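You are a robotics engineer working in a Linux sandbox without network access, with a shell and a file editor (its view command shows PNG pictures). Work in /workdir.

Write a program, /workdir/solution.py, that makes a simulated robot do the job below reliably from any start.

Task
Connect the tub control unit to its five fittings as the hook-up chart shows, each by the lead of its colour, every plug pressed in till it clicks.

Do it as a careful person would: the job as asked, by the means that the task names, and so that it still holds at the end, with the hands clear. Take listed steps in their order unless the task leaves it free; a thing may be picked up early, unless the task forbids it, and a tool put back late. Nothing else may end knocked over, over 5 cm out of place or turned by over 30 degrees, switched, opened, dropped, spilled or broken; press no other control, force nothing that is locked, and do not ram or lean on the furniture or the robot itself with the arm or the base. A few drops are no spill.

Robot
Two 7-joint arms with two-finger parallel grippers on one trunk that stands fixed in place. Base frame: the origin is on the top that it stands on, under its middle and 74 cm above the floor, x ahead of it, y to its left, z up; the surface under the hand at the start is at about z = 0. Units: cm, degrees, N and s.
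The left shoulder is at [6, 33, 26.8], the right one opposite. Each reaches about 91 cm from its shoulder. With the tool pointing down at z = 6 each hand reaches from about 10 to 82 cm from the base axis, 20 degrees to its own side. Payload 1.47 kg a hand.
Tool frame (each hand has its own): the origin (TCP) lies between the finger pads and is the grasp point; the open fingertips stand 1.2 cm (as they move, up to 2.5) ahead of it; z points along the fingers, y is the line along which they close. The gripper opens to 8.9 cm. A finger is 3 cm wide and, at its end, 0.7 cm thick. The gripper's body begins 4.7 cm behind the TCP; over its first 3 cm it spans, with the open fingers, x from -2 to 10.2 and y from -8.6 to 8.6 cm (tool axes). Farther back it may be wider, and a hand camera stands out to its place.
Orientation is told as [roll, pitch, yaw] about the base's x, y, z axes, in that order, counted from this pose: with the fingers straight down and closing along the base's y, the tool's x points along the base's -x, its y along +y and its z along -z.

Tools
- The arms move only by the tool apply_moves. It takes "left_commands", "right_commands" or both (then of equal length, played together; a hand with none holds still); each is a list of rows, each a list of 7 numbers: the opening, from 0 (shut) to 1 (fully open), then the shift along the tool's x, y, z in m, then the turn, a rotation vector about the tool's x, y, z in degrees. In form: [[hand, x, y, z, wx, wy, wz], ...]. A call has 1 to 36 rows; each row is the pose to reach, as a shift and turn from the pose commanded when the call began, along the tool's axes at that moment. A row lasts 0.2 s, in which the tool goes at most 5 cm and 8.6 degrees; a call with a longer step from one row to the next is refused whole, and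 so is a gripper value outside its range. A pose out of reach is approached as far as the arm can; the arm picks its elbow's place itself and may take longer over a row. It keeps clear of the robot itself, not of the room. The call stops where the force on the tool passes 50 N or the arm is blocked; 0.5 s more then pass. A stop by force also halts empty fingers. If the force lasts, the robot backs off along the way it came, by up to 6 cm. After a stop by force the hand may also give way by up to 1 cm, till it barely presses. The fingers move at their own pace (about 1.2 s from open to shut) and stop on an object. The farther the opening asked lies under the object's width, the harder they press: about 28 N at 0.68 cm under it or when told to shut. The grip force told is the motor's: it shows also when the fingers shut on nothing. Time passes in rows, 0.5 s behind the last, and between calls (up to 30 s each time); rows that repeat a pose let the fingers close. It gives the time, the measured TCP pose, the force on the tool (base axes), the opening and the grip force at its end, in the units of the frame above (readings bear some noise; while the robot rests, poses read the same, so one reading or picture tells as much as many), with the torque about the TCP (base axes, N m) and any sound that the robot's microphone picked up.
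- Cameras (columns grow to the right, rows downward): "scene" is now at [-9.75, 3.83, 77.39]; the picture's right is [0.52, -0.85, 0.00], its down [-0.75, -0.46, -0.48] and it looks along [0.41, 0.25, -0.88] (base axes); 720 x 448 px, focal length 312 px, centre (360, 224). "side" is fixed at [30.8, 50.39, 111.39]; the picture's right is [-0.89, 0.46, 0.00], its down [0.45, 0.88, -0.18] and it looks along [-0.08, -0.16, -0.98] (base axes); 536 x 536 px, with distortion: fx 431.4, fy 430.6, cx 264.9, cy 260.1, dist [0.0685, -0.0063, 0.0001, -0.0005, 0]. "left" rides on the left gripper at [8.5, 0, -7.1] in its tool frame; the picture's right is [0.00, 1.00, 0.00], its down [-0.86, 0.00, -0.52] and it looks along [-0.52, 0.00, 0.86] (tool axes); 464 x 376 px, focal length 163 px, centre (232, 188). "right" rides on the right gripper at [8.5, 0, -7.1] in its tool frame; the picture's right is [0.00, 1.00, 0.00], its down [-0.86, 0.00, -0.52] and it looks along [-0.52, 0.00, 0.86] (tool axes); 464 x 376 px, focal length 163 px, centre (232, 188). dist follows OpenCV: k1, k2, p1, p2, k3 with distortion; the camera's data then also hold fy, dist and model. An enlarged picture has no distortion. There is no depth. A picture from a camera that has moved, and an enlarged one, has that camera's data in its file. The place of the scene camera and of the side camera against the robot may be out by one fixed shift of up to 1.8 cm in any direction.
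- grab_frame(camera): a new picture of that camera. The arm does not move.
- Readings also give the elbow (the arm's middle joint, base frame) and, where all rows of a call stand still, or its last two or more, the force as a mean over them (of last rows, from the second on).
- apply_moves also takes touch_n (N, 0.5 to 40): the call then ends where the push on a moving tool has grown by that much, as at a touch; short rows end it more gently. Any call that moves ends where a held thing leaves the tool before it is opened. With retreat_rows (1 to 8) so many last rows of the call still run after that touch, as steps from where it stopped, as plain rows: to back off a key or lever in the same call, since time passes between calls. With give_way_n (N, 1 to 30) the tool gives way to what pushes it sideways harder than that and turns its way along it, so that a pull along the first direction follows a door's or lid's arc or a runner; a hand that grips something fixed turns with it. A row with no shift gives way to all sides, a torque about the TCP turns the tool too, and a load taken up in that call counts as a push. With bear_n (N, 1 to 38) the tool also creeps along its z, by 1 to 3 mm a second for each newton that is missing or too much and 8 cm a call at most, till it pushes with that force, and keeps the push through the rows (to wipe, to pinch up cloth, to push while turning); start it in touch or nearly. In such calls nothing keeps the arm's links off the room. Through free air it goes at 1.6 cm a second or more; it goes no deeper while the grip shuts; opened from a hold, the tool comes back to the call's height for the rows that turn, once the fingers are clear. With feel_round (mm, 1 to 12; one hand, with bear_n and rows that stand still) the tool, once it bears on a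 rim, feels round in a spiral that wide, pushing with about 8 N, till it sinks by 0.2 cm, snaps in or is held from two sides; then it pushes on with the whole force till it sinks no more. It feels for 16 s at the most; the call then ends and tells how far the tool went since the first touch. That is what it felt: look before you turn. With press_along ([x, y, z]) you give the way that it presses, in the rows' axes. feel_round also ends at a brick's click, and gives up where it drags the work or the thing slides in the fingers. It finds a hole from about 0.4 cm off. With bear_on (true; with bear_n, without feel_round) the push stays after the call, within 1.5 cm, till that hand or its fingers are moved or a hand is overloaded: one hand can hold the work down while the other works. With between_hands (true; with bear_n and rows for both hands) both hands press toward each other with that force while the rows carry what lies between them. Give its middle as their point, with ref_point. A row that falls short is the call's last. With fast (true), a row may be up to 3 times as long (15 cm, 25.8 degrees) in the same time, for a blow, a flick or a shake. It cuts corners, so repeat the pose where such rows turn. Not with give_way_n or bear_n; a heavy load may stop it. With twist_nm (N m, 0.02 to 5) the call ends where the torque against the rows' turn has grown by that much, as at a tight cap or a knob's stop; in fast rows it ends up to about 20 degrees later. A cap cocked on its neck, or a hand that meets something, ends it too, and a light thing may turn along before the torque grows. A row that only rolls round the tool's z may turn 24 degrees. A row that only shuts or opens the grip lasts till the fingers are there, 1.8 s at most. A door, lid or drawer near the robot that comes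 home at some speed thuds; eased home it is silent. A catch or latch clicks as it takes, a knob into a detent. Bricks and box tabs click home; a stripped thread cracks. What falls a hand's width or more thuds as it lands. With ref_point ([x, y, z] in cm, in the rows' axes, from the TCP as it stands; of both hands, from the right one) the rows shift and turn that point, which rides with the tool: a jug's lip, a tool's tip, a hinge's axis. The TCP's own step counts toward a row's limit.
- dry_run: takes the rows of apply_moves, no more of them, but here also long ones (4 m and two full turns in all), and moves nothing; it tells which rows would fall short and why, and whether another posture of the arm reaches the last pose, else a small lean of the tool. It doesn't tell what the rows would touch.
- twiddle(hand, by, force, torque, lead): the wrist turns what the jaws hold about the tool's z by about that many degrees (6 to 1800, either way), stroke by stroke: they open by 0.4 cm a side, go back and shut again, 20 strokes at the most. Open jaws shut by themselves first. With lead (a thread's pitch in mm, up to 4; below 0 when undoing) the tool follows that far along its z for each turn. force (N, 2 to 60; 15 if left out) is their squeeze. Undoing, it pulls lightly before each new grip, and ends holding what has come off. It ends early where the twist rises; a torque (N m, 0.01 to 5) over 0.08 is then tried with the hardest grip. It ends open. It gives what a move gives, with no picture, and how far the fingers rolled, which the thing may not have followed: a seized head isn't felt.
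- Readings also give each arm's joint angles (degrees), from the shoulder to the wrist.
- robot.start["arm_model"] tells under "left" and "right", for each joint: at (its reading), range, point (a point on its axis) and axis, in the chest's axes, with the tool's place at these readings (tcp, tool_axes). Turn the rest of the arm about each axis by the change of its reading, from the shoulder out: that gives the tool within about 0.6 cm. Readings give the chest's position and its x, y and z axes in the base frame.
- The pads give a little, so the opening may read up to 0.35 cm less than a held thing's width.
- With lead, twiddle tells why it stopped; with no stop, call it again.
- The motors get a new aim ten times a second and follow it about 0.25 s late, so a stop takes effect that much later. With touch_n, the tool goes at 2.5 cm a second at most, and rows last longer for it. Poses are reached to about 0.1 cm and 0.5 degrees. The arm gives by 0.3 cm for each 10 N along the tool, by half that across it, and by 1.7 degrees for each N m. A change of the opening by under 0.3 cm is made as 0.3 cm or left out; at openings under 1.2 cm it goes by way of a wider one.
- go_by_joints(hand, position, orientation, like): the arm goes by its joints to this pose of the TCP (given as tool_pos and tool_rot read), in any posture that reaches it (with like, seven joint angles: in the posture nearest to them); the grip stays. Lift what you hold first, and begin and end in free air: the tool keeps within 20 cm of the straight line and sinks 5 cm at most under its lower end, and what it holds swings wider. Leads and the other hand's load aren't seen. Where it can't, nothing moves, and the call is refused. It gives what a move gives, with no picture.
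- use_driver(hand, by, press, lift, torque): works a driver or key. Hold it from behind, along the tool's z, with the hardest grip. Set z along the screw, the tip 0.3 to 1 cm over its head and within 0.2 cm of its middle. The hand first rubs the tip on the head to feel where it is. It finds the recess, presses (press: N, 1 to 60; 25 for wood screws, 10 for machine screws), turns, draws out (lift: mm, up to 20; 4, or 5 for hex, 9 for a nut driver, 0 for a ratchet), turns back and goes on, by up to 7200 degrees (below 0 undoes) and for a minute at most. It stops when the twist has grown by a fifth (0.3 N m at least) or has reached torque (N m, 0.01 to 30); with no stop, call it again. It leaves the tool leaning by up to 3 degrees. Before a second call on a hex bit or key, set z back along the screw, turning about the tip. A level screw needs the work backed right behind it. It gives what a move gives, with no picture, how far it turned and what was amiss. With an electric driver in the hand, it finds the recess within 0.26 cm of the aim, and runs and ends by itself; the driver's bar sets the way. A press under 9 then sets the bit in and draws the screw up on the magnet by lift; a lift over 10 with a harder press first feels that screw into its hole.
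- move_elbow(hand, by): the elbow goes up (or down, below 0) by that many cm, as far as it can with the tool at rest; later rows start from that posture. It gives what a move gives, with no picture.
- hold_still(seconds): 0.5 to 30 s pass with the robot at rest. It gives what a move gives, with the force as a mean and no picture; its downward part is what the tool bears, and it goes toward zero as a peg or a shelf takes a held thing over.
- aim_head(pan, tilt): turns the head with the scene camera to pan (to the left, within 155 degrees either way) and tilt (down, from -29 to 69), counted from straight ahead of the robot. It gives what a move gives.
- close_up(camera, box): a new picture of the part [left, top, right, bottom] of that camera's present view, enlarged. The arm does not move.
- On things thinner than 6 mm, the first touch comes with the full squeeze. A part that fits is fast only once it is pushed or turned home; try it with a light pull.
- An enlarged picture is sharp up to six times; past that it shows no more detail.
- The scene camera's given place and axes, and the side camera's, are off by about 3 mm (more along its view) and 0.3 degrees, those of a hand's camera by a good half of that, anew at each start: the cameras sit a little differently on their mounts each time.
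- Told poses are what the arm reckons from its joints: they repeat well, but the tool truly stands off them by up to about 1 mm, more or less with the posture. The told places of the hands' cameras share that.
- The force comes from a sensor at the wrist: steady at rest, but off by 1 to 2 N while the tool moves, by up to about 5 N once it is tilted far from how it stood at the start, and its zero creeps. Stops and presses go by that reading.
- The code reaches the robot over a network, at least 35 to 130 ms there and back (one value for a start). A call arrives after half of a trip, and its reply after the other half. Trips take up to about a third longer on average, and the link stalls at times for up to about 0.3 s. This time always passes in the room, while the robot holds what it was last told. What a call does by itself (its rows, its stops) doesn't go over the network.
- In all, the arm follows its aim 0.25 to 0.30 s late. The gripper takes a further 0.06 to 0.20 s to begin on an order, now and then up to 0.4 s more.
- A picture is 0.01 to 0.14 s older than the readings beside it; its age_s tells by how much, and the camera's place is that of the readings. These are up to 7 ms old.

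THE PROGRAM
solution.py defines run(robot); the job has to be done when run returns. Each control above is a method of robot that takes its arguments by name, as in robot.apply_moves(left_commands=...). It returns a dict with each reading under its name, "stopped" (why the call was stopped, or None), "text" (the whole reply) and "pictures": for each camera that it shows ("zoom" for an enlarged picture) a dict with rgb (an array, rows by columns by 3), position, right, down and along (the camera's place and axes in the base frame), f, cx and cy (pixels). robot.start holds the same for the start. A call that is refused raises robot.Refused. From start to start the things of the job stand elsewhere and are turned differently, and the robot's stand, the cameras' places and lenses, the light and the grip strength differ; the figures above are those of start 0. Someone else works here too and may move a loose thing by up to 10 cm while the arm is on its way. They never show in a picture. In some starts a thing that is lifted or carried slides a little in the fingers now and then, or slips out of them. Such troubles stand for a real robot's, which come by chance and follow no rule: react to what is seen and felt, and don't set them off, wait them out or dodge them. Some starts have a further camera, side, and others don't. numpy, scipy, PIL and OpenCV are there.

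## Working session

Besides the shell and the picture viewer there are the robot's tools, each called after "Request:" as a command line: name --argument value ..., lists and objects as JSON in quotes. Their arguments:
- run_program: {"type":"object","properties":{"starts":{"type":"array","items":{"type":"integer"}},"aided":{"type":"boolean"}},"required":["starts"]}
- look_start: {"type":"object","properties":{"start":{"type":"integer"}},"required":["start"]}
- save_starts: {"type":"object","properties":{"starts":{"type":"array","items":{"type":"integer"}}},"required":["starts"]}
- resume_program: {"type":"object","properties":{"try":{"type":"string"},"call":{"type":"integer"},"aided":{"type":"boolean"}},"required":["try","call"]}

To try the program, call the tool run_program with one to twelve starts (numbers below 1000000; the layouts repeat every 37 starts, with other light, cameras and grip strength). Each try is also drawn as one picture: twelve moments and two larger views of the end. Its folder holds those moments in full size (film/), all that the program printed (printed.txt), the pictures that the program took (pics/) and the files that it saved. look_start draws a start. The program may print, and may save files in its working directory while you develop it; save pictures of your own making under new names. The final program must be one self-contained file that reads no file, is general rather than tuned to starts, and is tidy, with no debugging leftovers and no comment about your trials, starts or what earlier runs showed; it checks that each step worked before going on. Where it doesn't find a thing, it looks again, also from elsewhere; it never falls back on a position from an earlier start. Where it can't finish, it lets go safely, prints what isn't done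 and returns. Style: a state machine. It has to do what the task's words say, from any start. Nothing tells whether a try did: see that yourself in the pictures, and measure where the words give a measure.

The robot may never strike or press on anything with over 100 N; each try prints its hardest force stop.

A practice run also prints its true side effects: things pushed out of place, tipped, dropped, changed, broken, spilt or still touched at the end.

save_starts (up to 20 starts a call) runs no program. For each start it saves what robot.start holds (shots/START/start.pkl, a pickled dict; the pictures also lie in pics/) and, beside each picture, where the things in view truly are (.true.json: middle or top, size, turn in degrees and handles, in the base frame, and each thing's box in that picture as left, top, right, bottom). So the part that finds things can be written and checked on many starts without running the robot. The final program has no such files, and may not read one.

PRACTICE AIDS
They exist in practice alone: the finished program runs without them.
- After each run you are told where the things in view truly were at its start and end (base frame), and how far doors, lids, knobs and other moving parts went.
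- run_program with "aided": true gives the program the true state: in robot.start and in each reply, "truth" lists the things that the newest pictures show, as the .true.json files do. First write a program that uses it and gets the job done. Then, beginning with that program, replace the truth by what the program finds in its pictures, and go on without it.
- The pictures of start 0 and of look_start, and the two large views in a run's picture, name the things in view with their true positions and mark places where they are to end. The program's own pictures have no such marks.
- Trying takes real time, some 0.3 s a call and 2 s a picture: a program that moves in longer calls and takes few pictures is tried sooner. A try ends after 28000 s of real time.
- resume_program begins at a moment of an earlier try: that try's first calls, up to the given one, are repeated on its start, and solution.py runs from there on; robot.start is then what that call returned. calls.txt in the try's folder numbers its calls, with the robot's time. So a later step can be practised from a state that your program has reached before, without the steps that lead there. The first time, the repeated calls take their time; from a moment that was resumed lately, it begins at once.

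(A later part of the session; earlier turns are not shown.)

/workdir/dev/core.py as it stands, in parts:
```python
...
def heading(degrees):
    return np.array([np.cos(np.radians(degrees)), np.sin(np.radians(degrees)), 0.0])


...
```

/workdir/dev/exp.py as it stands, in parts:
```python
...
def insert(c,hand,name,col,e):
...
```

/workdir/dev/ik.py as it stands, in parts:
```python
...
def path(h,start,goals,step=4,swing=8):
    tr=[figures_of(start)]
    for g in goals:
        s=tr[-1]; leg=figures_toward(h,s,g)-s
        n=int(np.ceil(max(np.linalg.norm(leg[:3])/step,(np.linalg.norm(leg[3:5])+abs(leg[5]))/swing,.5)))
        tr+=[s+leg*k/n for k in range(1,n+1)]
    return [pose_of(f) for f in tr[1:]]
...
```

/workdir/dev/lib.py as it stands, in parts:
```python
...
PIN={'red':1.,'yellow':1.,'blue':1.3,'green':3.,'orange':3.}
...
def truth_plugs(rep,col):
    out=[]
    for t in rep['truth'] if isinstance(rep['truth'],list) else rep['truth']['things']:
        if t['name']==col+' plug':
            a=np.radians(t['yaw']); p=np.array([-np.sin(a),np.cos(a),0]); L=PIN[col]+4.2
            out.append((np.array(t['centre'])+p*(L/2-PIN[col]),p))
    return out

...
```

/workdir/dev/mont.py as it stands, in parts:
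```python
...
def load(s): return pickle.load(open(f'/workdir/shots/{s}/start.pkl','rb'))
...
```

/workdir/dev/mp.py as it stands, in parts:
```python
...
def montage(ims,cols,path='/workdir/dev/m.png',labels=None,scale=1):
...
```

```bash
cd /workdir; cat dev/plugs.py; cat dev/exp.py
```

```text
from core import *

# Hue range (degrees) and least saturation of each lead's colour.
SHADES = {'red': (-20, 11, 0.5), 'orange': (11, 28, 0.6), 'yellow': (37, 62, 0.55),
          'green': (80, 170, 0.25), 'blue': (200, 250, 0.33)}


def colour_mask(picture, colour):
    low, high, saturation = SHADES[colour]
    smooth = cv2.GaussianBlur(picture.rgb.astype(np.float32) / 255, (0, 0), 0.5 + picture.f / 1500)
    hue, sat, value = cv2.split(cv2.cvtColor(smooth, cv2.COLOR_RGB2HSV))
    return (((hue - low) % 360 < high - low) & (sat > saturation) & (value > 0.12)).astype(np.uint8)


def plug_stencil(direction, step):
    """Weights that answer to a plug's body and boot with nothing of its colour around."""
    points = grid(Pose([0, 0, 0], np.eye(3)), 3.2, 3.2, step)
    along, aside = points @ heading(direction), np.abs(points @ heading(direction + 90))
    zones = [((np.abs(along) < 1.4) & (aside < 0.62), 0.8),
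             ((along < -1.5) & (along > -2.9) & (aside < 0.2), 0.2),
             ((np.abs(along) < 1.5) & (aside > 1.0) & (aside < 1.4), -0.4),
             ((along > 1.75) & (along < 2.4) & (aside < 0.8), -0.25),
             ((along < -1.9) & (along > -2.9) & (aside > 0.6) & (aside < 1.1), -0.25)]
    return sum(zone * weight / zone.sum() for zone, weight in zones).astype(np.float32)


def spot_plugs(picture, mask, plane, half_width, half_height, directions, step=0.12):
    """Plug-shaped patches on a plane, best first: (score, the body's middle, the tip's direction)."""
    points = grid(plane, half_width, half_height, step)
    flat = picture.sample(mask.astype(np.float32), points)
    scores = np.array([cv2.filter2D(flat, -1, plug_stencil(d, step), borderType=cv2.BORDER_CONSTANT)
                       for d in directions])
    best, found = scores.max(0), []
    while best.max() > 0.5 and len(found) < 6:
        at = np.unravel_index(best.argmax(), best.shape)
        found.append((best[at], points[at], plane.R @ heading(directions[scores[:, at[0], at[1]].argmax()])))
        best[np.linalg.norm(points - points[at], axis=-1) < 1.6] = 0
    return found


def plug_shape(colour):
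    """Corner points of body and boot. Origin in the body's front face, z to the tip, y the wide way."""
    ring = np.array([heading(a) for a in range(0, 360, 10)])
    if colour == 'blue':
        edge = 0.16
        core = np.array([[x * (0.75 - edge), y * (0.85 - edge), z]
                         for x in (-1, 1) for y in (-1, 1) for z in (-edge, edge - BODY)])
        ball = np.array([unit(v) for v in np.indices((3, 3, 3)).reshape(3, -1).T - 1 if v.any()])
        body = (core[:, None] + edge * ball).reshape(-1, 3)
    else:
        body = np.concatenate([ring * radius - UP * back for radius, back in
                               ((0.63, 0), (RADIUS, 0.12), (RADIUS, BODY - 0.12), (0.63, BODY))])
    return body, np.concatenate([ring * 0.43 - UP * BODY, ring * 0.27 - UP * (BODY + BOOT)])


def outline_distance(corners, pixels):
    """Distance of pixels outside (below 0: inside) the convex outline of some corners."""
    hull = corners[cv2.convexHull(corners.astype(np.float32), returnPoints=False)[:, 0]]
    edges = np.roll(hull, -1, 0) - hull
    normals = edges[:, ::-1] * [1, -1] / np.maximum(np.linalg.norm(edges, axis=1, keepdims=True), 1e-9)
    return (pixels @ normals.T - (hull * normals).sum(1)).max(1)


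def outline_misses(picture, pixels, plug, shape):
    parts = [outline_distance(picture.project(plug.at(part)), pixels) for part in shape]
    return (np.min(parts, 0) + 0.5) * picture.depth(plug.p) / picture.f


def outline_pixels(picture, mask, plug, shape, reach):
    """Edge pixels of a colour's patches near a plug's expected outline, without the cord's."""
    contours = cv2.findContours(mask, cv2.RETR_EXTERNAL, cv2.CHAIN_APPROX_NONE)[0]
    pixels = np.concatenate([c[:, 0] for c in contours if len(c) > 20] + [np.zeros((0, 2))]).astype(float)
    pixels = pixels[((pixels > 0) & (pixels < picture.size - 1)).all(1)]
    pixels = pixels[np.abs(outline_misses(picture, pixels, plug, shape)) < reach]
    return pixels[::max(1, len(pixels) // 200)]


def fit_plug(colour, views, guess, leeway):
    """The plug pose whose outline fits the views (picture, mask), and the share of outline that fits.

    leeway: how far the guess may be off, along and about its own axes.
    """
    shape, middle = plug_shape(colour), Pose([0, 0, -BODY / 2], np.eye(3))
    leeway, change = np.array(leeway, float), np.zeros(6)

    def posed(state):
        return (guess * middle).nudged(state * leeway) * middle.inverse()

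    for reach, scale in ((0.8, 0.25), (0.4, 0.08), (0.2, 0.03)):
        edges = [(picture, outline_pixels(picture, mask, posed(change), shape, reach)) for picture, mask in views]
        if min(len(pixels) for _, pixels in edges) < 20:
            return guess, 0.0

        def residuals(state):
            plug, out = posed(state), [state * 0.1]
            for picture, pixels in edges:
                miss = outline_misses(picture, pixels, plug, shape) / scale
                out.append(np.sign(miss) * np.sqrt(np.log1p(miss ** 2) * 10 / len(pixels)))
            return np.concatenate(out)

        change = least_squares(residuals, change, diff_step=None, max_nfev=25, ftol=1e-4).x
    plug = posed(change)
    return plug, min(overlap(picture, mask, plug, shape) for picture, mask in views)


def overlap(picture, mask, plug, shape):
    """How well a colour's patch and a plug's outline cover each other, from 0 to 1."""
    drawn = np.zeros_like(mask)
    for part in shape:
        hull = cv2.convexHull(picture.project(plug.at(part)).astype(np.float32))
        cv2.fillConvexPoly(drawn, np.int32(hull * 16), 1, shift=4)
    near = cv2.distanceTransform(1 - drawn, cv2.DIST_L2, 3) < 0.4 * picture.f / picture.depth(plug.p)
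    return (drawn & mask).sum() / max(((drawn | mask) * near).sum(), 1)


def plug_pose(middle, axis, wide):
    axis = unit(axis)
    return Pose(middle + axis * BODY / 2, frame(axis, np.cross(wide, axis)))


def hold_of(lean, through, ahead):
    """A plug's pose in the tool frame: its axis leans from the tool's z toward its x."""
    axis = np.array([np.sin(np.radians(lean)), 0, np.cos(np.radians(lean))])
    front = 1.5 * abs(axis[0]) + 2.5 * axis[2] + ahead
    point = np.array([0, 0, through])
    return Pose(point + (front - point @ axis) * axis, frame(axis, np.cross([0, 1, 0], axis)))


def tool_for(front, axis, side, hold):
    """Tool pose that holds a plug there, with the gripper toward the given side of it."""
    sign = np.sign(hold.z[0])
    return Pose(front, frame(axis, sign * np.asarray(side, float))) * hold.inverse()
import sys,pickle,time
from plugs import *
from dbg import *
WORK={'left':hold_of(35,0.9,0.45),'right':hold_of(-65,1.0,0.45)}
STATION=np.array([39.,-13,17])
class Ctx:
    def __init__(s,robot,load=None):
        s.b=Body(robot); s.robot=robot; s.D={'pics':[]}; s.held={}
        if load:
            d=pickle.load(open(load,'rb')); s.B=d['B']; s.b.mount=d['mount']; s.b.grip=d['grip']; s.held=d['held']; s.b.lens=d['lens']; s.b.camera=d['camera']
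    def keep(s,name):
        pickle.dump(dict(B=s.B,mount=s.b.mount,grip=s.b.grip,held=s.held,lens=s.b.lens,camera=s.b.camera),open(name+'.pkl','wb')); save('D',s.D)
        print('KEPT',name,'t',s.b.state['t'])
    def note(s,tag,pic,*more): s.D['pics'].append((tag,pic,*more))
    def truth(s,col):
        return [(t['centre'],t.get('yaw'),t.get('tilt')) for t in s.robot.grab_frame(camera='side').get('truth',[]) if t['name']==col+' plug']
def survey(c):
    b=c.b
    b.follow({'left':[upright([30,62,36],90)],'right':[upright([30,18,35],180)]})
    g=search_board(b.look('right')); S=[]
    def take(hand):
        nonlocal g
        B=board_pose(*g); P=socket_points(B)
        for group in ([0,1,2,5,6],[3,4,7,8,9]):
            p=b.look_at(hand,P[group],12)
            for i in group:
                uv=hole_pixel(p,Pose(P[i],B.R))
                if uv is not None: S.append((hand,p,i,uv))
        if len(S)>=4: g,m,e=fit_board(g,S); return m,e
    take('right')
    mid=board_pose(*g).at([0,5.4,0])
    for off,side in (([2,-19,32],[0,1,0]),([0,-29,20],[0,1,1])):
        b.move('right',viewpoint(mid+off,mid,side),settle=3); take('right')
    b.move('right',upright([30,-22,36],90))
    for off,side in (([4,18,32],[0,1,0]),([12,8,30],[1,0,0]),([8,-12,30],[1,-1,0])):
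        b.move('left',viewpoint(mid+off,mid,side),settle=3); m,e=take('left')
    print('board',g,len(S),'rms %.3f'%np.sqrt((e**2).mean()))
    b.mount=m; c.B=board_pose(*g)
def pick_truth(c,col,hand,k=0):
    from lib import truth_plugs
    b=c.b
    F,p=truth_plugs(c.T0,col)[k]; F[2]=0.75
    R=tool_for(F,p,UP,hold_of(-70,1,0.4)).R
    x,z=R[:,0],R[:,2]
    tcp=F-0.25*p-(2.5*z-1.5*x); tcp[2]=0.15-(2.5*z+1.5*x)[2]
    T=Pose(tcp,R); b.grip[hand]=3.5/FULL_OPENING
    b.move(hand,Pose([*tcp[:2],36],R),T.shifted(-6*z))
    b.move(hand,T,step=1.5,touch_n=6); b.set_opening(hand,0); show(b,hand,'picked')
    b.move(hand,Pose([*tcp[:2],45],R),step=2.5,smooth=True)
def spot_hanging(c,pic,col,where):
    mask=colour_mask(pic,col); out=unit((pic.pose.p-where)*[1,1,0]); found=[]
    for near in (-4,0,4):
        plane=Pose(where+out*near,frame(out,np.cross(UP,out)))
        found+=spot_plugs(pic,mask,plane,11,10,np.arange(-120,-59,10))
    found.sort(key=lambda f:-f[0]); c.note('wide',pic,mask)
    print('spots',[(round(float(s),2),p.round(1)) for s,p,d in found[:3]])
    return found[0][1]
def see_hanging(c,col,hand,where,sides):
    b=c.b; views=[]; rays=[]
    for k,side in enumerate(sides):
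        T=tool_for(where-UP*1.5,-UP,heading(side),WORK[hand])
        b.move(hand,T.shifted(-12*T.z),settle=5); show(b,hand,'view')
        pic=b.look(hand); where=spot_hanging(c,pic,col,where)
        if k==0:
            for wait in range(10):
                ms=[]
                for j in range(3):
                    ms.append(colour_mask(b.look_at(hand,[where+UP*4,where-UP*5]),col)); time.sleep(0.15)
                same=np.min(ms,0).sum()/max(np.max(ms,0).sum(),1); print('still',b.state['t'],round(same,3))
                if same>0.93: break
                b.rest(6)
            pic=b.look(hand); where=spot_hanging(c,pic,col,where)
        rays.append((pic.pose.p,unit(where-pic.pose.p)))
        z=b.look_at(hand,[where+UP*4,where-UP*5]); views.append((z,colour_mask(z,col)))
    t=np.linalg.lstsq(np.stack([rays[0][1],-rays[1][1]],1),rays[1][0]-rays[0][0],rcond=None)[0]
    mid=rays[0][0]+t[0]*rays[0][1]
    best=None
    for roll in ((0,45,90,135) if col=='blue' else (0,)):
        plug,q=fit_plug(col,views,plug_pose(mid,-UP,heading(roll)),[1,1,1,25,25,30])
        print(' fit',roll,plug.p,plug.z,'wide',round(bearing(plug.y)),'q %.3f'%q)
        if best is None or q>best[1]: best=(plug,q)
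    for z,m in views: c.note('hang',z,m,best[0],col)
    print('truth',c.truth(col),'mine',best[0].at([0,0,(PIN[col]-4.2)/2]))
    return best[0]
def take(c,col,hand,plug,side):
    b=c.b; side=heading(side)
    if col=='blue':
        side=max((plug.x,-plug.x,plug.y,-plug.y),key=lambda v:v@side)
    T=tool_for(plug.p,plug.z,side,WORK[hand]); b.grip[hand]=5/FULL_OPENING
    s=across(side,plug.z)
    b.move(hand,T.shifted(s*4-T.z*6),T.shifted(s*4)); b.move(hand,T,step=1.5); show(b,hand,'at plug')
    c.note('pre',b.look(hand))
    b.set_opening(hand,0); show(b,hand,'taken')
    H=WORK[hand]
    if col=='blue' and abs(side@plug.y)>0.7: H=H*Pose([0,0,0],turn(UP,90))
    c.held[hand]=H
    P=b.pose(hand)*H
    z=b.look_at(hand,[P.at([0,0,3]),P.at([0,0,-5])],10); c.note('held',z,colour_mask(z,col),P,col)
def sound(rep): return [l[:260] for l in extra(rep)]
def at_socket(c,hand,name,col,e,height):
    """tool pose with the plug's front face that high over the socket"""
    B=c.B; S=B.at([*SOCKETS[name],0]); H=c.held[hand]
    nominal=tool_for(S+B.z*height,-B.z,B.R@heading(e),WORK[hand])
    return nominal*WORK[hand]*Pose([0,0,0],np.eye(3))*(Pose(H.p,frame(H.z,WORK[hand].x))).inverse()
def nudge(c,hand,d,rows=3,**kw):
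    b=c.b
    b.state=c.robot.apply_moves(**{hand+'_commands':[[b.grip[hand],*map(float,d@b.pose(hand).R/100),0,0,0]]*rows},**kw)
def insert(c,hand,name,col,e):
    b=c.b; B=c.B; S=Pose(B.at([*SOCKETS[name],0]),B.R)
    b.move(hand,at_socket(c,hand,name,col,e,PIN[col]+0.8),settle=3,step=2)
    b.move(hand,at_socket(c,hand,name,col,e,PIN[col]+0.6),settle=4)
    F0=b.force(hand); show(b,hand,'hover')
    def rep(tag):
        P=b.pose(hand)*c.held[hand]
        print(tag,S.local(P.p),'ax',(P.z@B.R)[:2].round(2),'F',((b.force(hand)-F0)@B.R).round(1),b.state.get('heard',''))
        return S.local(P.p)
    P=b.pose(hand)*c.held[hand]
    z=b.look_at(hand,[P.at([0,0,PIN[col]+2]),P.at([0,0,-4])],5); c.note('hover',z,colour_mask(z,col),P,col)
    b.move(hand,at_socket(c,hand,name,col,e,0.4),step=0.2,touch_n=4); h=rep('touch')[2]
    if h>PIN[col]-0.25:
        b.state=c.robot.apply_moves(**{hand+'_commands':[[0.]*7]*10},bear_n=8,feel_round=4,press_along=[float(v) for v in c.held[hand].z]); rep('feel'); print(sound(b.state))
    b.rest(0.5); ok=False
    for k in range(25):
        F=(b.force(hand)-F0)@B.R
        if F[2]>40: break
        nudge(c,hand,B.R@np.array([*(F[:2]*0.012),-0.2])); rep(k)
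        if 'heard' in b.state['text']: ok=True; print([k for k in b.state if 'left' not in k and 'right' not in k]); break
    F=(b.force(hand)-F0)@b.pose(hand).R
    nudge(c,hand,b.pose(hand).R@(F*[.015,.015,.03])); rep('relax')
    return ok
def let_go(c,hand,e):
    b=c.b; B=c.B
    b.set_opening(hand,2.8); T=b.pose(hand); s=B.R@heading(e)
    b.move(hand,T.shifted(B.z*1.5+s*2),T.shifted(B.z*6+s*6),step=1.5); c.held.pop(hand)
```

View /workdir/start0/pics/000_scene.png

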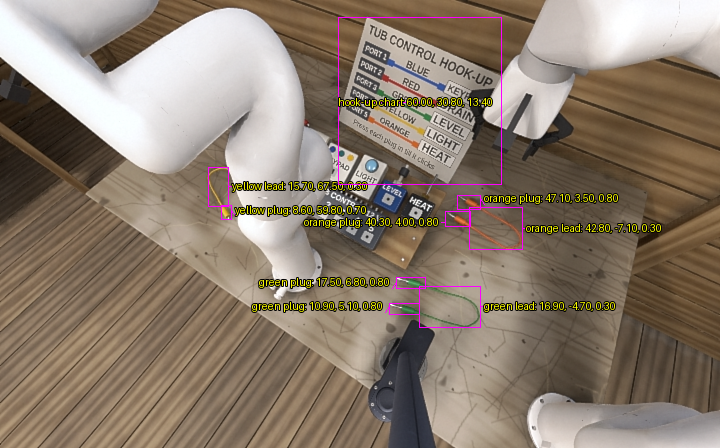

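```bash
cd /workdir; cat dev/dbg.py dev/vd.py dev/mp.py dev/mont.py dev/ik.py dev/simseq.py; sed -n 1,93p dev/lib.py; cat solution.py
```

```text
import pickle,numpy as np
np.set_printoptions(suppress=True,precision=2,linewidth=170)
def show(b,h,tag=''):
    L=b.state
    print(tag,h[0],'t',L['t'],'p',L[h+'_tool_pos'],'r',L[h+'_tool_rot'],'F',L.get(h+'_mean force',L[h+'_wrist_force']),'w',L[h+'_gripper_width'],'q',[round(x) for x in L[h+'_joint angles']],'stop',L['stopped'])
def extra(rep):
    return [l for l in rep['text'].split('\n') if not l.startswith(('t:','left_','right_','chest','head pan','left joints','right joints'))]
def save(name,obj): pickle.dump(obj,open(name+'.pkl','wb'))
import cv2
def overlay(picture,mask,plug,shape):
    im=picture.rgb.copy()
    cv2.drawContours(im,cv2.findContours(mask,cv2.RETR_LIST,cv2.CHAIN_APPROX_NONE)[0],-1,(255,255,255),1)
    if plug is not None:
        for part in shape:
            hull=cv2.convexHull(picture.project(plug.at(part)).astype(np.float32))
            cv2.polylines(im,[np.int32(hull*16)],True,(255,0,255),1,cv2.LINE_AA,4)
    return im
import re
def short(t):
    if 'every row' in t: return 'OK'
    m=re.search(r'row ([\d, ]+) \(row \d+: (.*?); short by ([\d.]+) cm and ([\d.]+) degrees(.*)',t)
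    if not m: return t[:150]
    why=m.group(2); why='oth' if 'other arm' in why else 'body' if 'body' in why else 'str' if 'stretched' in why else 'self' if 'itself' in why else why[:25]
    tail='AP' if 'another posture' in m.group(5) else 'ln' if 'tool turned' in m.group(5) else '--'
    return '%s:%s%.0f/%.0f%s'%(m.group(1).replace(', ',''),why,float(m.group(3)),float(m.group(4)),tail)
import sys,pickle
sys.path.insert(0,'/workdir/dev')
from plugs import *
from dbg import *
from mp import montage
D=pickle.load(open(sys.argv[1]+'/D.pkl','rb'))['pics']
idx=list(map(int,sys.argv[3:])) or range(len(D))
ims=[]
for i in idx:
    d=D[i]
    if len(d)==2 or (len(d)>2 and d[2] is None): ims.append(d[1].rgb if hasattr(d[1],'rgb') else d[1])
    elif len(d)==3: ims.append(overlay(d[1],d[2],None,None))
    else: ims.append(overlay(d[1],d[2],d[3],plug_shape(d[4])))
montage(ims,int(sys.argv[2]),labels=['%d %s'%(i,D[i][0]) for i in idx])
print([(i,d[0]) for i,d in enumerate(D)])
import pickle,sys,numpy as np,cv2
from PIL import Image
def montage(ims,cols,path='/workdir/dev/m.png',labels=None,scale=1):
    ims=[cv2.resize(i,None,fx=scale,fy=scale,interpolation=cv2.INTER_AREA if scale<1 else cv2.INTER_CUBIC) if scale!=1 else i.copy() for i in ims]
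    h=max(i.shape[0] for i in ims); w=max(i.shape[1] for i in ims)
    rows=(len(ims)+cols-1)//cols
    M=np.zeros((rows*h,cols*w,3),np.uint8)
    for k,i in enumerate(ims):
        if i.ndim==2: i=np.dstack([i]*3)
        i=np.ascontiguousarray(i)
        cv2.putText(i,str(labels[k] if labels is not None else k),(4,16),0,0.55,(255,0,255),2)
        M[k//cols*h:k//cols*h+i.shape[0],k%cols*w:k%cols*w+i.shape[1]]=i
    Image.fromarray(M).save(path)
if __name__=='__main__':
    P=pickle.load(open(sys.argv[1]+'/pics.pkl','rb'))
    idx=list(map(int,sys.argv[3:])) or list(range(len(P)))
    montage([P[i]['rgb'] for i in idx],int(sys.argv[2]),labels=idx)
import pickle,sys,numpy as np,cv2
from PIL import Image
def load(s): return pickle.load(open(f'/workdir/shots/{s}/start.pkl','rb'))
if __name__=='__main__':
    cam=sys.argv[1]; starts=list(map(int,sys.argv[3:])); cols=int(sys.argv[2])
    ims=[]
    for s in starts:
        im=load(s)['pictures'][cam]['rgb'].copy()
        cv2.putText(im,str(s),(5,25),0,0.9,(255,0,255),2); ims.append(im)
    h=max(i.shape[0] for i in ims); w=max(i.shape[1] for i in ims)
    rows=(len(ims)+cols-1)//cols
    M=np.zeros((rows*h,cols*w,3),np.uint8)
    for k,i in enumerate(ims): M[k//cols*h:k//cols*h+i.shape[0],k%cols*w:k%cols*w+i.shape[1]]=i
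    Image.fromarray(M).save('/workdir/dev/m.png')
import sys,pickle
sys.path.insert(0,'/workdir/dev')
from plugs import *
from lib import Kin
from dbg import *
M=pickle.load(open('/workdir/shots/0/start.pkl','rb'))['arm_model']
K={h:Kin(M[h]) for h in HANDS}
def fk(h,q):
    p,R,P,A=K[h].fk(np.array(q,float)); return Pose(p,R)
def jac(h,q):
    a,B,P,A=K[h].fk(q); return a,B,np.r_[np.cross(A,a-P).T/100,A.T],P
def path(h,start,goals,step=4,swing=8):
    tr=[figures_of(start)]
    for g in goals:
        s=tr[-1]; leg=figures_toward(h,s,g)-s
        n=int(np.ceil(max(np.linalg.norm(leg[:3])/step,(np.linalg.norm(leg[3:5])+abs(leg[5]))/swing,.5)))
        tr+=[s+leg*k/n for k in range(1,n+1)]
    return [pose_of(f) for f in tr[1:]]
def track(h,q,poses,W=np.ones(7),pref=None,gain=0,sub=1):
    q=np.array(q,float); Q=[]
    for T in poses:
        for it in range(8):
            a,B,J,P=jac(h,q)
            e=np.r_[(T.p-a)/100,Rotation.from_matrix(T.R@B.T).as_rotvec()]
            Ji=(W[:,None]*J.T)@np.linalg.inv((J*W)@J.T+1e-5*np.eye(6))
            dq=np.degrees(Ji@e)
            if pref is not None and it<2: dq+=gain*(np.eye(7)-Ji@J)@(pref-q)
            q=q+dq
        Q.append(q.copy())
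    return np.array(Q)
if __name__=='__main__':
    from exp import WORK
    R=lambda p,s: tool_for(np.array(p,float),-UP,heading(s),WORK['right'])
    cases=[('right',[25,-16,13,93,4,103,72],lambda T:[T.shifted([0,-4,-5]),R([36,-12,27],-85)],[66,-52,-56,152,29,49,-95]),
      ('right',[66,-52,-56,152,29,49,-95],lambda T:[R([34,15,27],-70),R([27,18,20],-70),R([26,18,18],-70)],[154,-44,-89,135,62,10,-121]),
      ('right',[122,-44,-114,100,15,95,-120],lambda T:[fk('right',[31,-39,-54,158,40,61,-119])],[31,-39,-54,158,40,61,-119]),
      ('right',[54,-32,-50,127,40,84,-102],lambda T:[fk('right',[25,-16,13,93,4,103,72])],[25,-16,13,93,4,103,72]),
      ('left',[-50,-36,72,120,71,77,84],lambda T:[fk('left',[-106,-36,115,76,57,112,47])],[-106,-36,115,76,57,112,47]),
      ('left',[-57,13,3,137,16,47,25],lambda T:[Pose([*T.p[:2],45],T.R),upright([34,55,54],30,15),upright([35,15,54],-30,15),fk('left',[-22,-8,65,84,14,86,-26])],[-22,-8,65,84,14,86,-26])]
    for h,q,g,res in cases:
        T=fk(h,q); print(h,track(h,q,path(h,T,g(T)))[-1].round(),'real',res)
from ik import *
B=board_pose(20.55,30,5.4,0); G=hold_of(40,0.9,0.5); S0=np.array([38.,-14,19])
def top(h,q):
    q=q.copy(); T=fk(h,q)
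    for it in range(150):
        a,R,J,P=jac(h,q); n=np.linalg.svd(J)[2][-1]
        z=[K[h].fk(q+s*n*2)[2][3][2] for s in (-1,1)]
        if max(z)-P[3][2]<0.004: break
        q2=track(h,q+n*2*(1 if z[1]>z[0] else -1),[T])[-1]
        if (q2<K[h].rng[:,0]+1).any() or (q2>K[h].rng[:,1]-1).any(): break
        q=q2
    return q
class Sim:
    def __init__(s,verbose=True): s.q={}; s.v=verbose; s.worst=99
    def home(s,h,T,like):
        s.q[h]=top(h,K[h].ik(T.p,T.R,like)[0])
    def go(s,h,tag,*goals,lift=False):
        Q=track(h,s.q[h],path(h,fk(h,s.q[h]),goals)); s.q[h]=Q[-1]
        m=np.minimum(Q-K[h].rng[:,0],K[h].rng[:,1]-Q); i=np.unravel_index(m.argmin(),m.shape)
        ez=min(K[h].fk(q)[2][3][2] for q in Q); err=apart(fk(h,Q[-1]),goals[-1])
        if s.v: print('%s %-8s'%(h[0],tag),Q[-1].round().astype(int),'margin %.0f(j%d) q4min %.0f elbow'%(m.min(),i[1]+1,Q[:,3].min()),K[h].fk(Q[-1])[2][3].round(),'minz %.0f'%ez,'ERR %.1f'%err if err>.3 else '')
        if lift:
            s.q[h]=top(h,s.q[h])
            if s.v: print('     top  ',s.q[h].round().astype(int))
def att(p,side,axis=-UP): return tool_for(np.array(p,float),axis,heading(side),G)
def view(side): T=att(S0-UP*1.5,side); return T.shifted(-12*T.z)
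def sock(n,e,h): return tool_for(B.at([*SOCKETS[n],h]),-B.z,B.R@heading(e),G)
if __name__=='__main__':
    s=Sim(); L,R='left','right'
    s.home(L,upright([32,60,36],60),[-45,-15,0,110,0,80,0]); s.home(R,upright([36,-33,30],-20),[0,-15,0,110,0,80,0]); print(s.q)
    s.go(L,'pick',upright([30,60,20],90,20),upright([30,60,3],90,20),upright([30,60,45],90,20))
    s.go(L,'carry',upright([34,55,54],30,15),upright([35,15,54],-30,15),upright(S0-heading(-50)*7+UP*29,-50,15))
    s.go(R,'view',view(-17)); s.go(R,'view',view(-73)); s.go(R,'take',att(S0,-45))
    s.go(R,'hold',upright(S0+heading(-35)*7+UP*23,-35,20)); s.go(L,'drop',upright(S0+heading(100)*14+UP*8,-50,15))
    s.go(L,'view',view(90),lift=True); s.go(L,'view',view(40)); s.go(L,'take',att(S0,55),lift=True)
    q0={h:s.q[h].copy() for h in HANDS}
    for port,e,fit,f in ((1,90,'KEYPAD',0),(2,65,'DRAIN',30),(3,80,'LEVEL',45),(4,100,'LIGHT',50),(5,60,'HEAT',35)):
        s.q={h:q0[h].copy() for h in HANDS}; y=B.at([*SOCKETS[port],0])[1]
        s.go(L,'form',att([36,5,27],30),att([33,y-2,26],0),lift=True); s.go(R,'form',att([39,-14,27],-50),att([35,y-21,25],-60),lift=True)
        s.go(L,'port%d'%port,sock(port,e,8),sock(port,e,0)); s.go(R,'wait',att([29,y-19,19],-60))
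        s.go(R,fit,sock(fit,f,7),sock(fit,f,0))
import numpy as np, cv2, pickle
from scipy.spatial.transform import Rotation as Rot
R0=np.diag([-1.,1,-1])
def rot_of(rpy): return Rot.from_euler('xyz',rpy,degrees=True).as_matrix()@R0
def rpy_of(R): return Rot.from_matrix(R@R0.T).as_euler('xyz',degrees=True)
def unit(v): v=np.asarray(v,float); return v/np.linalg.norm(v)
class Bot:
    def __init__(s,robot):
        s.r=robot; s.last=robot.start; s.grip={'left':1.,'right':1.}; s.pics=[]
    def pose(s,h): return np.array(s.last[h+'_tool_pos'],float), rot_of(s.last[h+'_tool_rot'])
    def rows(s,h,p,R,step=4.5,turn=8.0,grip=None):
        p0,Ra=s.pose(h)
        if R is None: R=Ra
        if p is None: p=p0
        d=Ra.T@(np.asarray(p,float)-p0); w=Rot.from_matrix(Ra.T@R).as_rotvec(degrees=True)
        n=max(1,int(np.ceil(max(np.linalg.norm(d)/step,np.linalg.norm(w)/turn))))
        g=s.grip[h] if grip is None else grip
        return [[g,*(d*k/n/100),*(w*k/n)] for k in range(1,n+1)]
    def move(s,h,p=None,R=None,grip=None,step=4.5,turn=8.0,hold=0,**kw):
        if grip is not None: s.grip[h]=grip
        rows=s.rows(h,p,R,step,turn); rows+= [rows[-1]]*hold
        rows=[[float(x) for x in r] for r in rows]
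        s.last=s.r.apply_moves(**{h+'_commands':rows},**kw)
        return s.last
    def joints(s,h,p,R,like=None):
        kw={} if like is None else {'like':[float(x) for x in like]}
        s.last=s.r.go_by_joints(hand=h,position=[float(x) for x in p],orientation=[float(x) for x in rpy_of(R)],**kw)
        return s.last
    def show(s,h,tag=''):
        L=s.last
        print(tag,'t',L['t'],'pos',L[h+'_tool_pos'],'rot',L[h+'_tool_rot'],'F',L[h+'_wrist_force'],'w',L[h+'_gripper_width'],L[h+'_gripper_force'],'q',L[h+'_joint angles'],'stop',L['stopped'])
    def grab(s,c):
        r=s.r.grab_frame(camera=c); p=r['pictures'][c]; s.pics.append(p); return p
    def zoom(s,c,box):
        r=s.r.close_up(camera=c,box=[float(x) for x in box]); p=r['pictures']['zoom']; s.pics.append(p); return p
def project(pic,P):
    d=np.asarray(P,float)-pic['position']
    z=d@pic['along']
    return np.stack([pic['cx']+pic['f']*(d@pic['right'])/z,pic['cy']+pic['f']*(d@pic['down'])/z],-1)
def ray(pic,uv):
    uv=np.asarray(uv,float)
    return pic['along']+((uv[...,0:1]-pic['cx'])*pic['right']+(uv[...,1:2]-pic['cy'])*pic['down'])/pic['f']
UP=np.array([0,0,1.])
PIN={'red':1.,'yellow':1.,'blue':1.3,'green':3.,'orange':3.}
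def tool_for(p,e,gam):
    """plug axis p (toward the tip), e: unit, across p, toward the gripper; camera on the cord's side"""
    g=np.radians(gam); z=np.cos(g)*p-np.sin(g)*e; x=-np.sin(g)*p-np.cos(g)*e
    return np.stack([x,np.cross(z,x),z],1)
def truth_plugs(rep,col):
    out=[]
    for t in rep['truth'] if isinstance(rep['truth'],list) else rep['truth']['things']:
        if t['name']==col+' plug':
            a=np.radians(t['yaw']); p=np.array([-np.sin(a),np.cos(a),0]); L=PIN[col]+4.2
            out.append((np.array(t['centre'])+p*(L/2-PIN[col]),p))
    return out

def orient(z,x):
    z=unit(z); x=np.asarray(x,float); x=unit(x-(x@z)*z); return np.stack([x,np.cross(z,x),z],1)
CAM=np.array([8.5,0,-7.1])
def view(cam,target,side):
    R=orient(np.asarray(target,float)-cam,side); return np.asarray(cam,float)-R@CAM,R
class Kin:
    def __init__(s,m):
        s.at=np.array(m['at']); s.rng=np.array(m['range']); s.P=np.array(m['point'])+[0,0,26.8]
        s.A=np.array([unit(a) for a in m['axis']]); s.tcp=np.array(m['tcp'])+[0,0,26.8]; s.T=np.array(m['tool_axes']).T
        U,_,V=np.linalg.svd(s.T); s.T=U@V
    def fk(s,q):
        R=np.eye(3);t=np.zeros(3);P=[];A=[]
        Rs=Rot.from_rotvec(s.A*np.radians(q-s.at)[:,None]).as_matrix()
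        for i in range(7):
            P.append(R@s.P[i]+t);A.append(R@s.A[i])
            t=t+R@(s.P[i]-Rs[i]@s.P[i]);R=R@Rs[i]
        return R@s.tcp+t,R@s.T,np.array(P),np.array(A)
    def ik(s,p,R,q0,pref=None,it=100):
        q=np.array(q0,float); pref=q.copy() if pref is None else np.array(pref,float)
        for k in range(it):
            a,B,P,A=s.fk(q)
            e=np.r_[p-a,20*Rot.from_matrix(R@B.T).as_rotvec()]
            J=np.r_[np.cross(A,a-P).T,20*A.T]
            Ji=J.T@np.linalg.inv(J@J.T+0.5*np.eye(6))
            dq=np.degrees(Ji@e)+(0.2 if k<it*.7 else 0)*(np.eye(7)-Ji@J)@(pref-q)
            dq*=min(1,15/np.abs(dq).max())
            q=np.clip(q+dq,s.rng[:,0]+2,s.rng[:,1]-2)
        return q,np.linalg.norm(e)
def board_axes(yaw):
    Z=Rot.from_euler('z',yaw,degrees=True).as_matrix(); s,c=np.sin(np.radians(25)),np.cos(np.radians(25))
    return Z@[0,-1,0],Z@[c,0,s],Z@[-s,0,c]
UV={'1':(-8.8,0),'2':(-4.4,0),'3':(0,0),'4':(4.4,0),'5':(8.8,0),'DRAIN':(-16.7,10.8),'KEYPAD':(-7.8,10.8),'LIGHT':(1.2,10.8),'LEVEL':(9,10.8),'HEAT':(16.7,10.8)}
def path(b,h,way,step=4.5,turn=8.0,hold=0):
    for k,(p,R) in enumerate(way):
        b.move(h,p,R,step=step,turn=turn,hold=hold if k==len(way)-1 else 0)
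    return b.last
def yawR(a): return rot_of([0,0,a])
import sys
sys.path.insert(0,'/workdir/dev')
from exp import *
def run(robot):
    c=Ctx(robot,'/workdir/runs/013_start0/s1.pkl'); b=c.b
    b.grip={'left':1.5/FULL_OPENING,'right':1.}
    b.move('right',upright([36,-25,28],90,70))
    b.move('left',upright([33,55,38],60),upright([38,15,30],0))
    for side in (0,90):
        b.move('left',upright([38,15,26],side),settle=3); T=b.pose('left')
        b.move('right',viewpoint(T.p+[0,-32,5],T.p+[0,0,5],UP),settle=3)
        z=b.look_at('right',T.at([[x,y,z] for x in (-4,12) for y in (-7,7) for z in (-15,3)]),0); c.note('g',z,None,T)
    c.keep('g')
```

```bash
cd /workdir; ls runs; ls runs/013_start0 runs/013_start0/pics | head -60; cat runs/022_start0/printed.txt | head -60; python3 -c "
import pickle
L=pickle.load(open('dev/layouts.pkl','rb'))
print(type(L)); 
for t in L[0]: print(t)
"
```

```text
003_start0
004_start0
005_start0
006_start0
007_start0
008_start0
009_start0
010_start0
011_start0
012_start0
013_start0
014_start0
015_start0
016_start0
017_start0
018_start0
019_start0
020_start0
021_start0
022_start0
runs/013_start0:
D.pkl
calls.txt
film
film.png
pics
printed.txt
s1.pkl
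s2.pkl
s3.pkl
solution.py

runs/013_start0/pics:
000_left.json
000_left.png
000_right.json
000_right.png
000_scene.json
000_scene.png
000_side.json
000_side.png
002_right.json
002_right.png
003_zoom.json
003_zoom.png
004_zoom.json
004_zoom.png
007_zoom.json
007_zoom.png
008_zoom.json
008_zoom.png
010_zoom.json
010_zoom.png
011_zoom.json
011_zoom.png
015_zoom.json
015_zoom.png
016_zoom.json
016_zoom.png
019_zoom.json
019_zoom.png
020_zoom.json
020_zoom.png
022_zoom.json
022_zoom.png
023_zoom.json
023_zoom.png
038_right.json
038_right.png
040_zoom.json
040_zoom.png
042_right.json
042_right.png
043_zoom.json
043_zoom.png
047_right.json
047_right.png
049_zoom.json
049_zoom.png
KEPT g t 22.4
<class 'dict'>
{'name': 'red lead', 'centre': [47.4, 72.2, 0.3], 'corners': [[46.7, 78.3, 0.2], [42.3, 65.8, 0.7], [48.8, 64.1, 0.7], [50.7, 77.0, 0.2]], 'top_z': 0.7}
{'name': 'red plug', 'centre': [41.7, 63.5, 0.7], 'size': [1.5, 1.5, 5.2], 'yaw': 166.0, 'tilt': 90, 'foot_top_z': [0.0, 1.5]}
{'name': 'red plug', 'centre': [48.2, 61.8, 0.7], 'size': [1.5, 1.5, 5.2], 'yaw': 166.0, 'tilt': 90, 'foot_top_z': [0.0, 1.5]}
{'name': 'blue lead', 'centre': [33.0, 69.2, 0.3], 'corners': [[35.4, 74.1, 0.2], [30.1, 73.9, 0.2], [29.9, 61.6, 0.8], [36.7, 61.8, 0.8]], 'top_z': 0.8}
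{'name': 'blue plug', 'centre': [30.0, 59.0, 0.8], 'size': [1.7, 1.5, 5.5], 'yaw': -178.0, 'tilt': 90, 'foot_top_z': [0.0, 1.5]}
{'name': 'blue plug', 'centre': [36.8, 59.3, 0.8], 'size': [1.7, 1.5, 5.5], 'yaw': -178.0, 'tilt': 90, 'foot_top_z': [0.0, 1.5]}
{'name': 'yellow lead', 'centre': [15.7, 67.5, 0.3], 'corners': [[15.9, 73.5, 0.2], [9.5, 62.0, 0.7], [15.7, 59.2, 0.7], [20.2, 71.4, 0.2]], 'top_z': 0.7}
{'name': 'yellow plug', 'centre': [8.6, 59.8, 0.7], 'size': [1.5, 1.5, 5.2], 'yaw': 156.0, 'tilt': 90, 'foot_top_z': [0.0, 1.5]}
{'name': 'yellow plug', 'centre': [14.8, 57.1, 0.7], 'size': [1.5, 1.5, 5.2], 'yaw': 156.0, 'tilt': 90, 'foot_top_z': [0.0, 1.5]}
{'name': 'green lead', 'centre': [16.9, -4.7, 0.3], 'corners': [[18.3, 3.5, 0.7], [11.7, 1.8, 0.7], [16.7, -10.6, 0.2], [20.6, -9.2, 0.2]], 'top_z': 0.7}
{'name': 'green plug', 'centre': [10.9, 5.1, 0.8], 'size': [1.5, 1.5, 7.2], 'yaw': 14.0, 'tilt': 90, 'foot_top_z': [0.0, 1.5]}
{'name': 'green plug', 'centre': [17.5, 6.8, 0.8], 'size': [1.5, 1.5, 7.2], 'yaw': 14.0, 'tilt': 90, 'foot_top_z': [0.0, 1.5]}
{'name': 'orange lead', 'centre': [42.8, -7.1, 0.3], 'corners': [[40.0, 0.6, 0.7], [39.5, -11.4, 0.2], [44.3, -12.6, 0.2], [46.8, 0.1, 0.7]], 'top_z': 0.7}
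{'name': 'orange plug', 'centre': [40.3, 4.0, 0.8], 'size': [1.5, 1.5, 7.2], 'yaw': -4.0, 'tilt': 90, 'foot_top_z': [0.0, 1.5]}
{'name': 'orange plug', 'centre': [47.1, 3.5, 0.8], 'size': [1.5, 1.5, 7.2], 'yaw': -4.0, 'tilt': 90, 'foot_top_z': [0.0, 1.5]}
{'name': 'hook-up chart', 'centre': [60.0, 30.8, 13.4], 'size': [42.0, 18.0, 26.8], 'yaw': -97.0, 'tilt': 0, 'foot_top_z': [0.0, 26.8]}
```

```bash
cd /workdir; python3 - <<'E'
import sys,pickle
sys.path.insert(0,'dev')
import numpy as np
D=pickle.load(open('runs/006_start0/D.pkl','rb'))
print(type(D), D.keys() if hasattr(D,'keys') else len(D))
for k,v in D.items():
    print(k,type(v), len(v) if hasattr(v,'__len__') else '')
E
ls runs/006_start0/pics; cat runs/006_start0/solution.py
```

```text
<class 'dict'> dict_keys(['leftleads', 'first', 'views', 'rightleads', 'chart', 'g', 'm', 'S'])
leftleads <class 'core.Picture'> 
first <class 'core.Picture'> 
views <class 'list'> 12
rightleads <class 'core.Picture'> 
chart <class 'core.Picture'> 
g <class 'numpy.ndarray'> 4
m <class 'dict'> 2
S <class 'list'> 48
000_left.json
000_left.png
000_right.json
000_right.png
000_scene.json
000_scene.png
000_side.json
000_side.png
002_left.json
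002_left.png
003_right.json
003_right.png
004_zoom.json
004_zoom.png
005_zoom.json
005_zoom.png
008_zoom.json
008_zoom.png
009_zoom.json
009_zoom.png
011_zoom.json
011_zoom.png
012_zoom.json
012_zoom.png
015_right.json
015_right.png
017_zoom.json
017_zoom.png
018_zoom.json
018_zoom.png
019_left.json
019_left.png
022_zoom.json
022_zoom.png
023_zoom.json
023_zoom.png
025_zoom.json
025_zoom.png
026_zoom.json
026_zoom.png
import sys
sys.path.insert(0,'/workdir/dev')
from core import *
from dbg import *
def run(robot):
    b=Body(robot); D={}
    b.follow({'left':[upright([30,62,36],90)],'right':[upright([30,18,35],180)]})
    D['leftleads']=b.look('left')
    pic=b.look('right'); D['first']=pic
    g=search_board(pic); print('guess',g)
    if g is None: save('D',D); return
    S=[]; D['views']=[]
    def take(hand):
        nonlocal g
        B=board_pose(*g); P=socket_points(B)
        for group in ([0,1,2,5,6],[3,4,7,8,9]):
            p=b.look_at(hand,P[group],12); D['views'].append((hand,p))
            for i in group:
                uv=hole_pixel(p,Pose(P[i],B.R))
                if uv is not None: S.append((hand,p,i,uv))
        if len(S)>=4: g,m,e=fit_board(g,S); return m,e
    take('right')
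    mid=board_pose(*g).at([0,5.4,0])
    for off,side in (([2,-19,32],[0,1,0]),([0,-29,20],[0,1,1])):
        b.move('right',viewpoint(mid+off,mid,side),settle=3); take('right')
    b.move('right',upright([30,-12,36],90)); D['rightleads']=b.look('right')
    for off,side in (([4,18,32],[0,1,0]),([12,8,30],[1,0,0]),([8,-12,30],[1,-1,0])):
        b.move('left',viewpoint(mid+off,mid,side),settle=3); m,e=take('left')
        if side==[0,1,0]: D['chart']=b.look('left')
    print('RES',g,len(S),'rms %.3f max %.3f'%(np.sqrt((e**2).mean()),e.max()),m['left'],m['right'])
    D['g']=g;D['m']=m;D['S']=S
    save('D',D)
```

```bash
cd /workdir; cat > dev/lay.py <<'E'
import sys,pickle
sys.path.insert(0,'/workdir/dev')
from plugs import *
from lib import truth_plugs
from mp import montage
L=pickle.load(open('/workdir/dev/layouts.pkl','rb'))
C={'red':(255,0,0),'blue':(0,0,255),'yellow':(200,180,0),'green':(0,160,0),'orange':(255,120,0)}
def draw(s,k=3.0):
    im=np.full((int(85*k),int(110*k),3),255,np.uint8)
    P=lambda p:(int((85-p[1])*k),int((78-p[0])*k))
    cv2.rectangle(im,P((19.5,9.5)),P((39.5,50.5)),(120,120,120),-1)
    for h in ((6,33),(6,-33),(0,0)): cv2.circle(im,P(h),int(5*k),(0,0,0),1)
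    for t in L[s]:
        if t['name']=='hook-up chart':
            c=np.array(t['centre']); a=heading(t['yaw']); b=heading(t['yaw']+90)
            cv2.polylines(im,[np.array([P(c+a*i*21+b*j*9) for i,j in((1,1),(1,-1),(-1,-1),(-1,1))])],True,(0,0,0),1)
        if t['name'].endswith('lead'):
            cv2.polylines(im,[np.array([P(c) for c in t['corners']])],True,C[t['name'].split()[0]],1)
    for col in C:
        for F,p in truth_plugs({'truth':L[s]},col):
            cv2.line(im,P(F),P(F-p*3.5),C[col],4); cv2.line(im,P(F),P(F+p*PIN[col]),(0,0,0),1)
    return im
if __name__=='__main__':
    S=list(map(int,sys.argv[2:]))
    montage([draw(s) for s in S],int(sys.argv[1]),labels=S)
E
python3 dev/lay.py 5 0 1 2 3 4 5 6 7 8 9 10 11 12 13 14 15 16 17 18 19; cp dev/m.png dev/m1.png; python3 dev/lay.py 5 20 21 22 23 24 25 26 27 28 29 30 31 32 33 34 35 36
```

```text
(no output)
```

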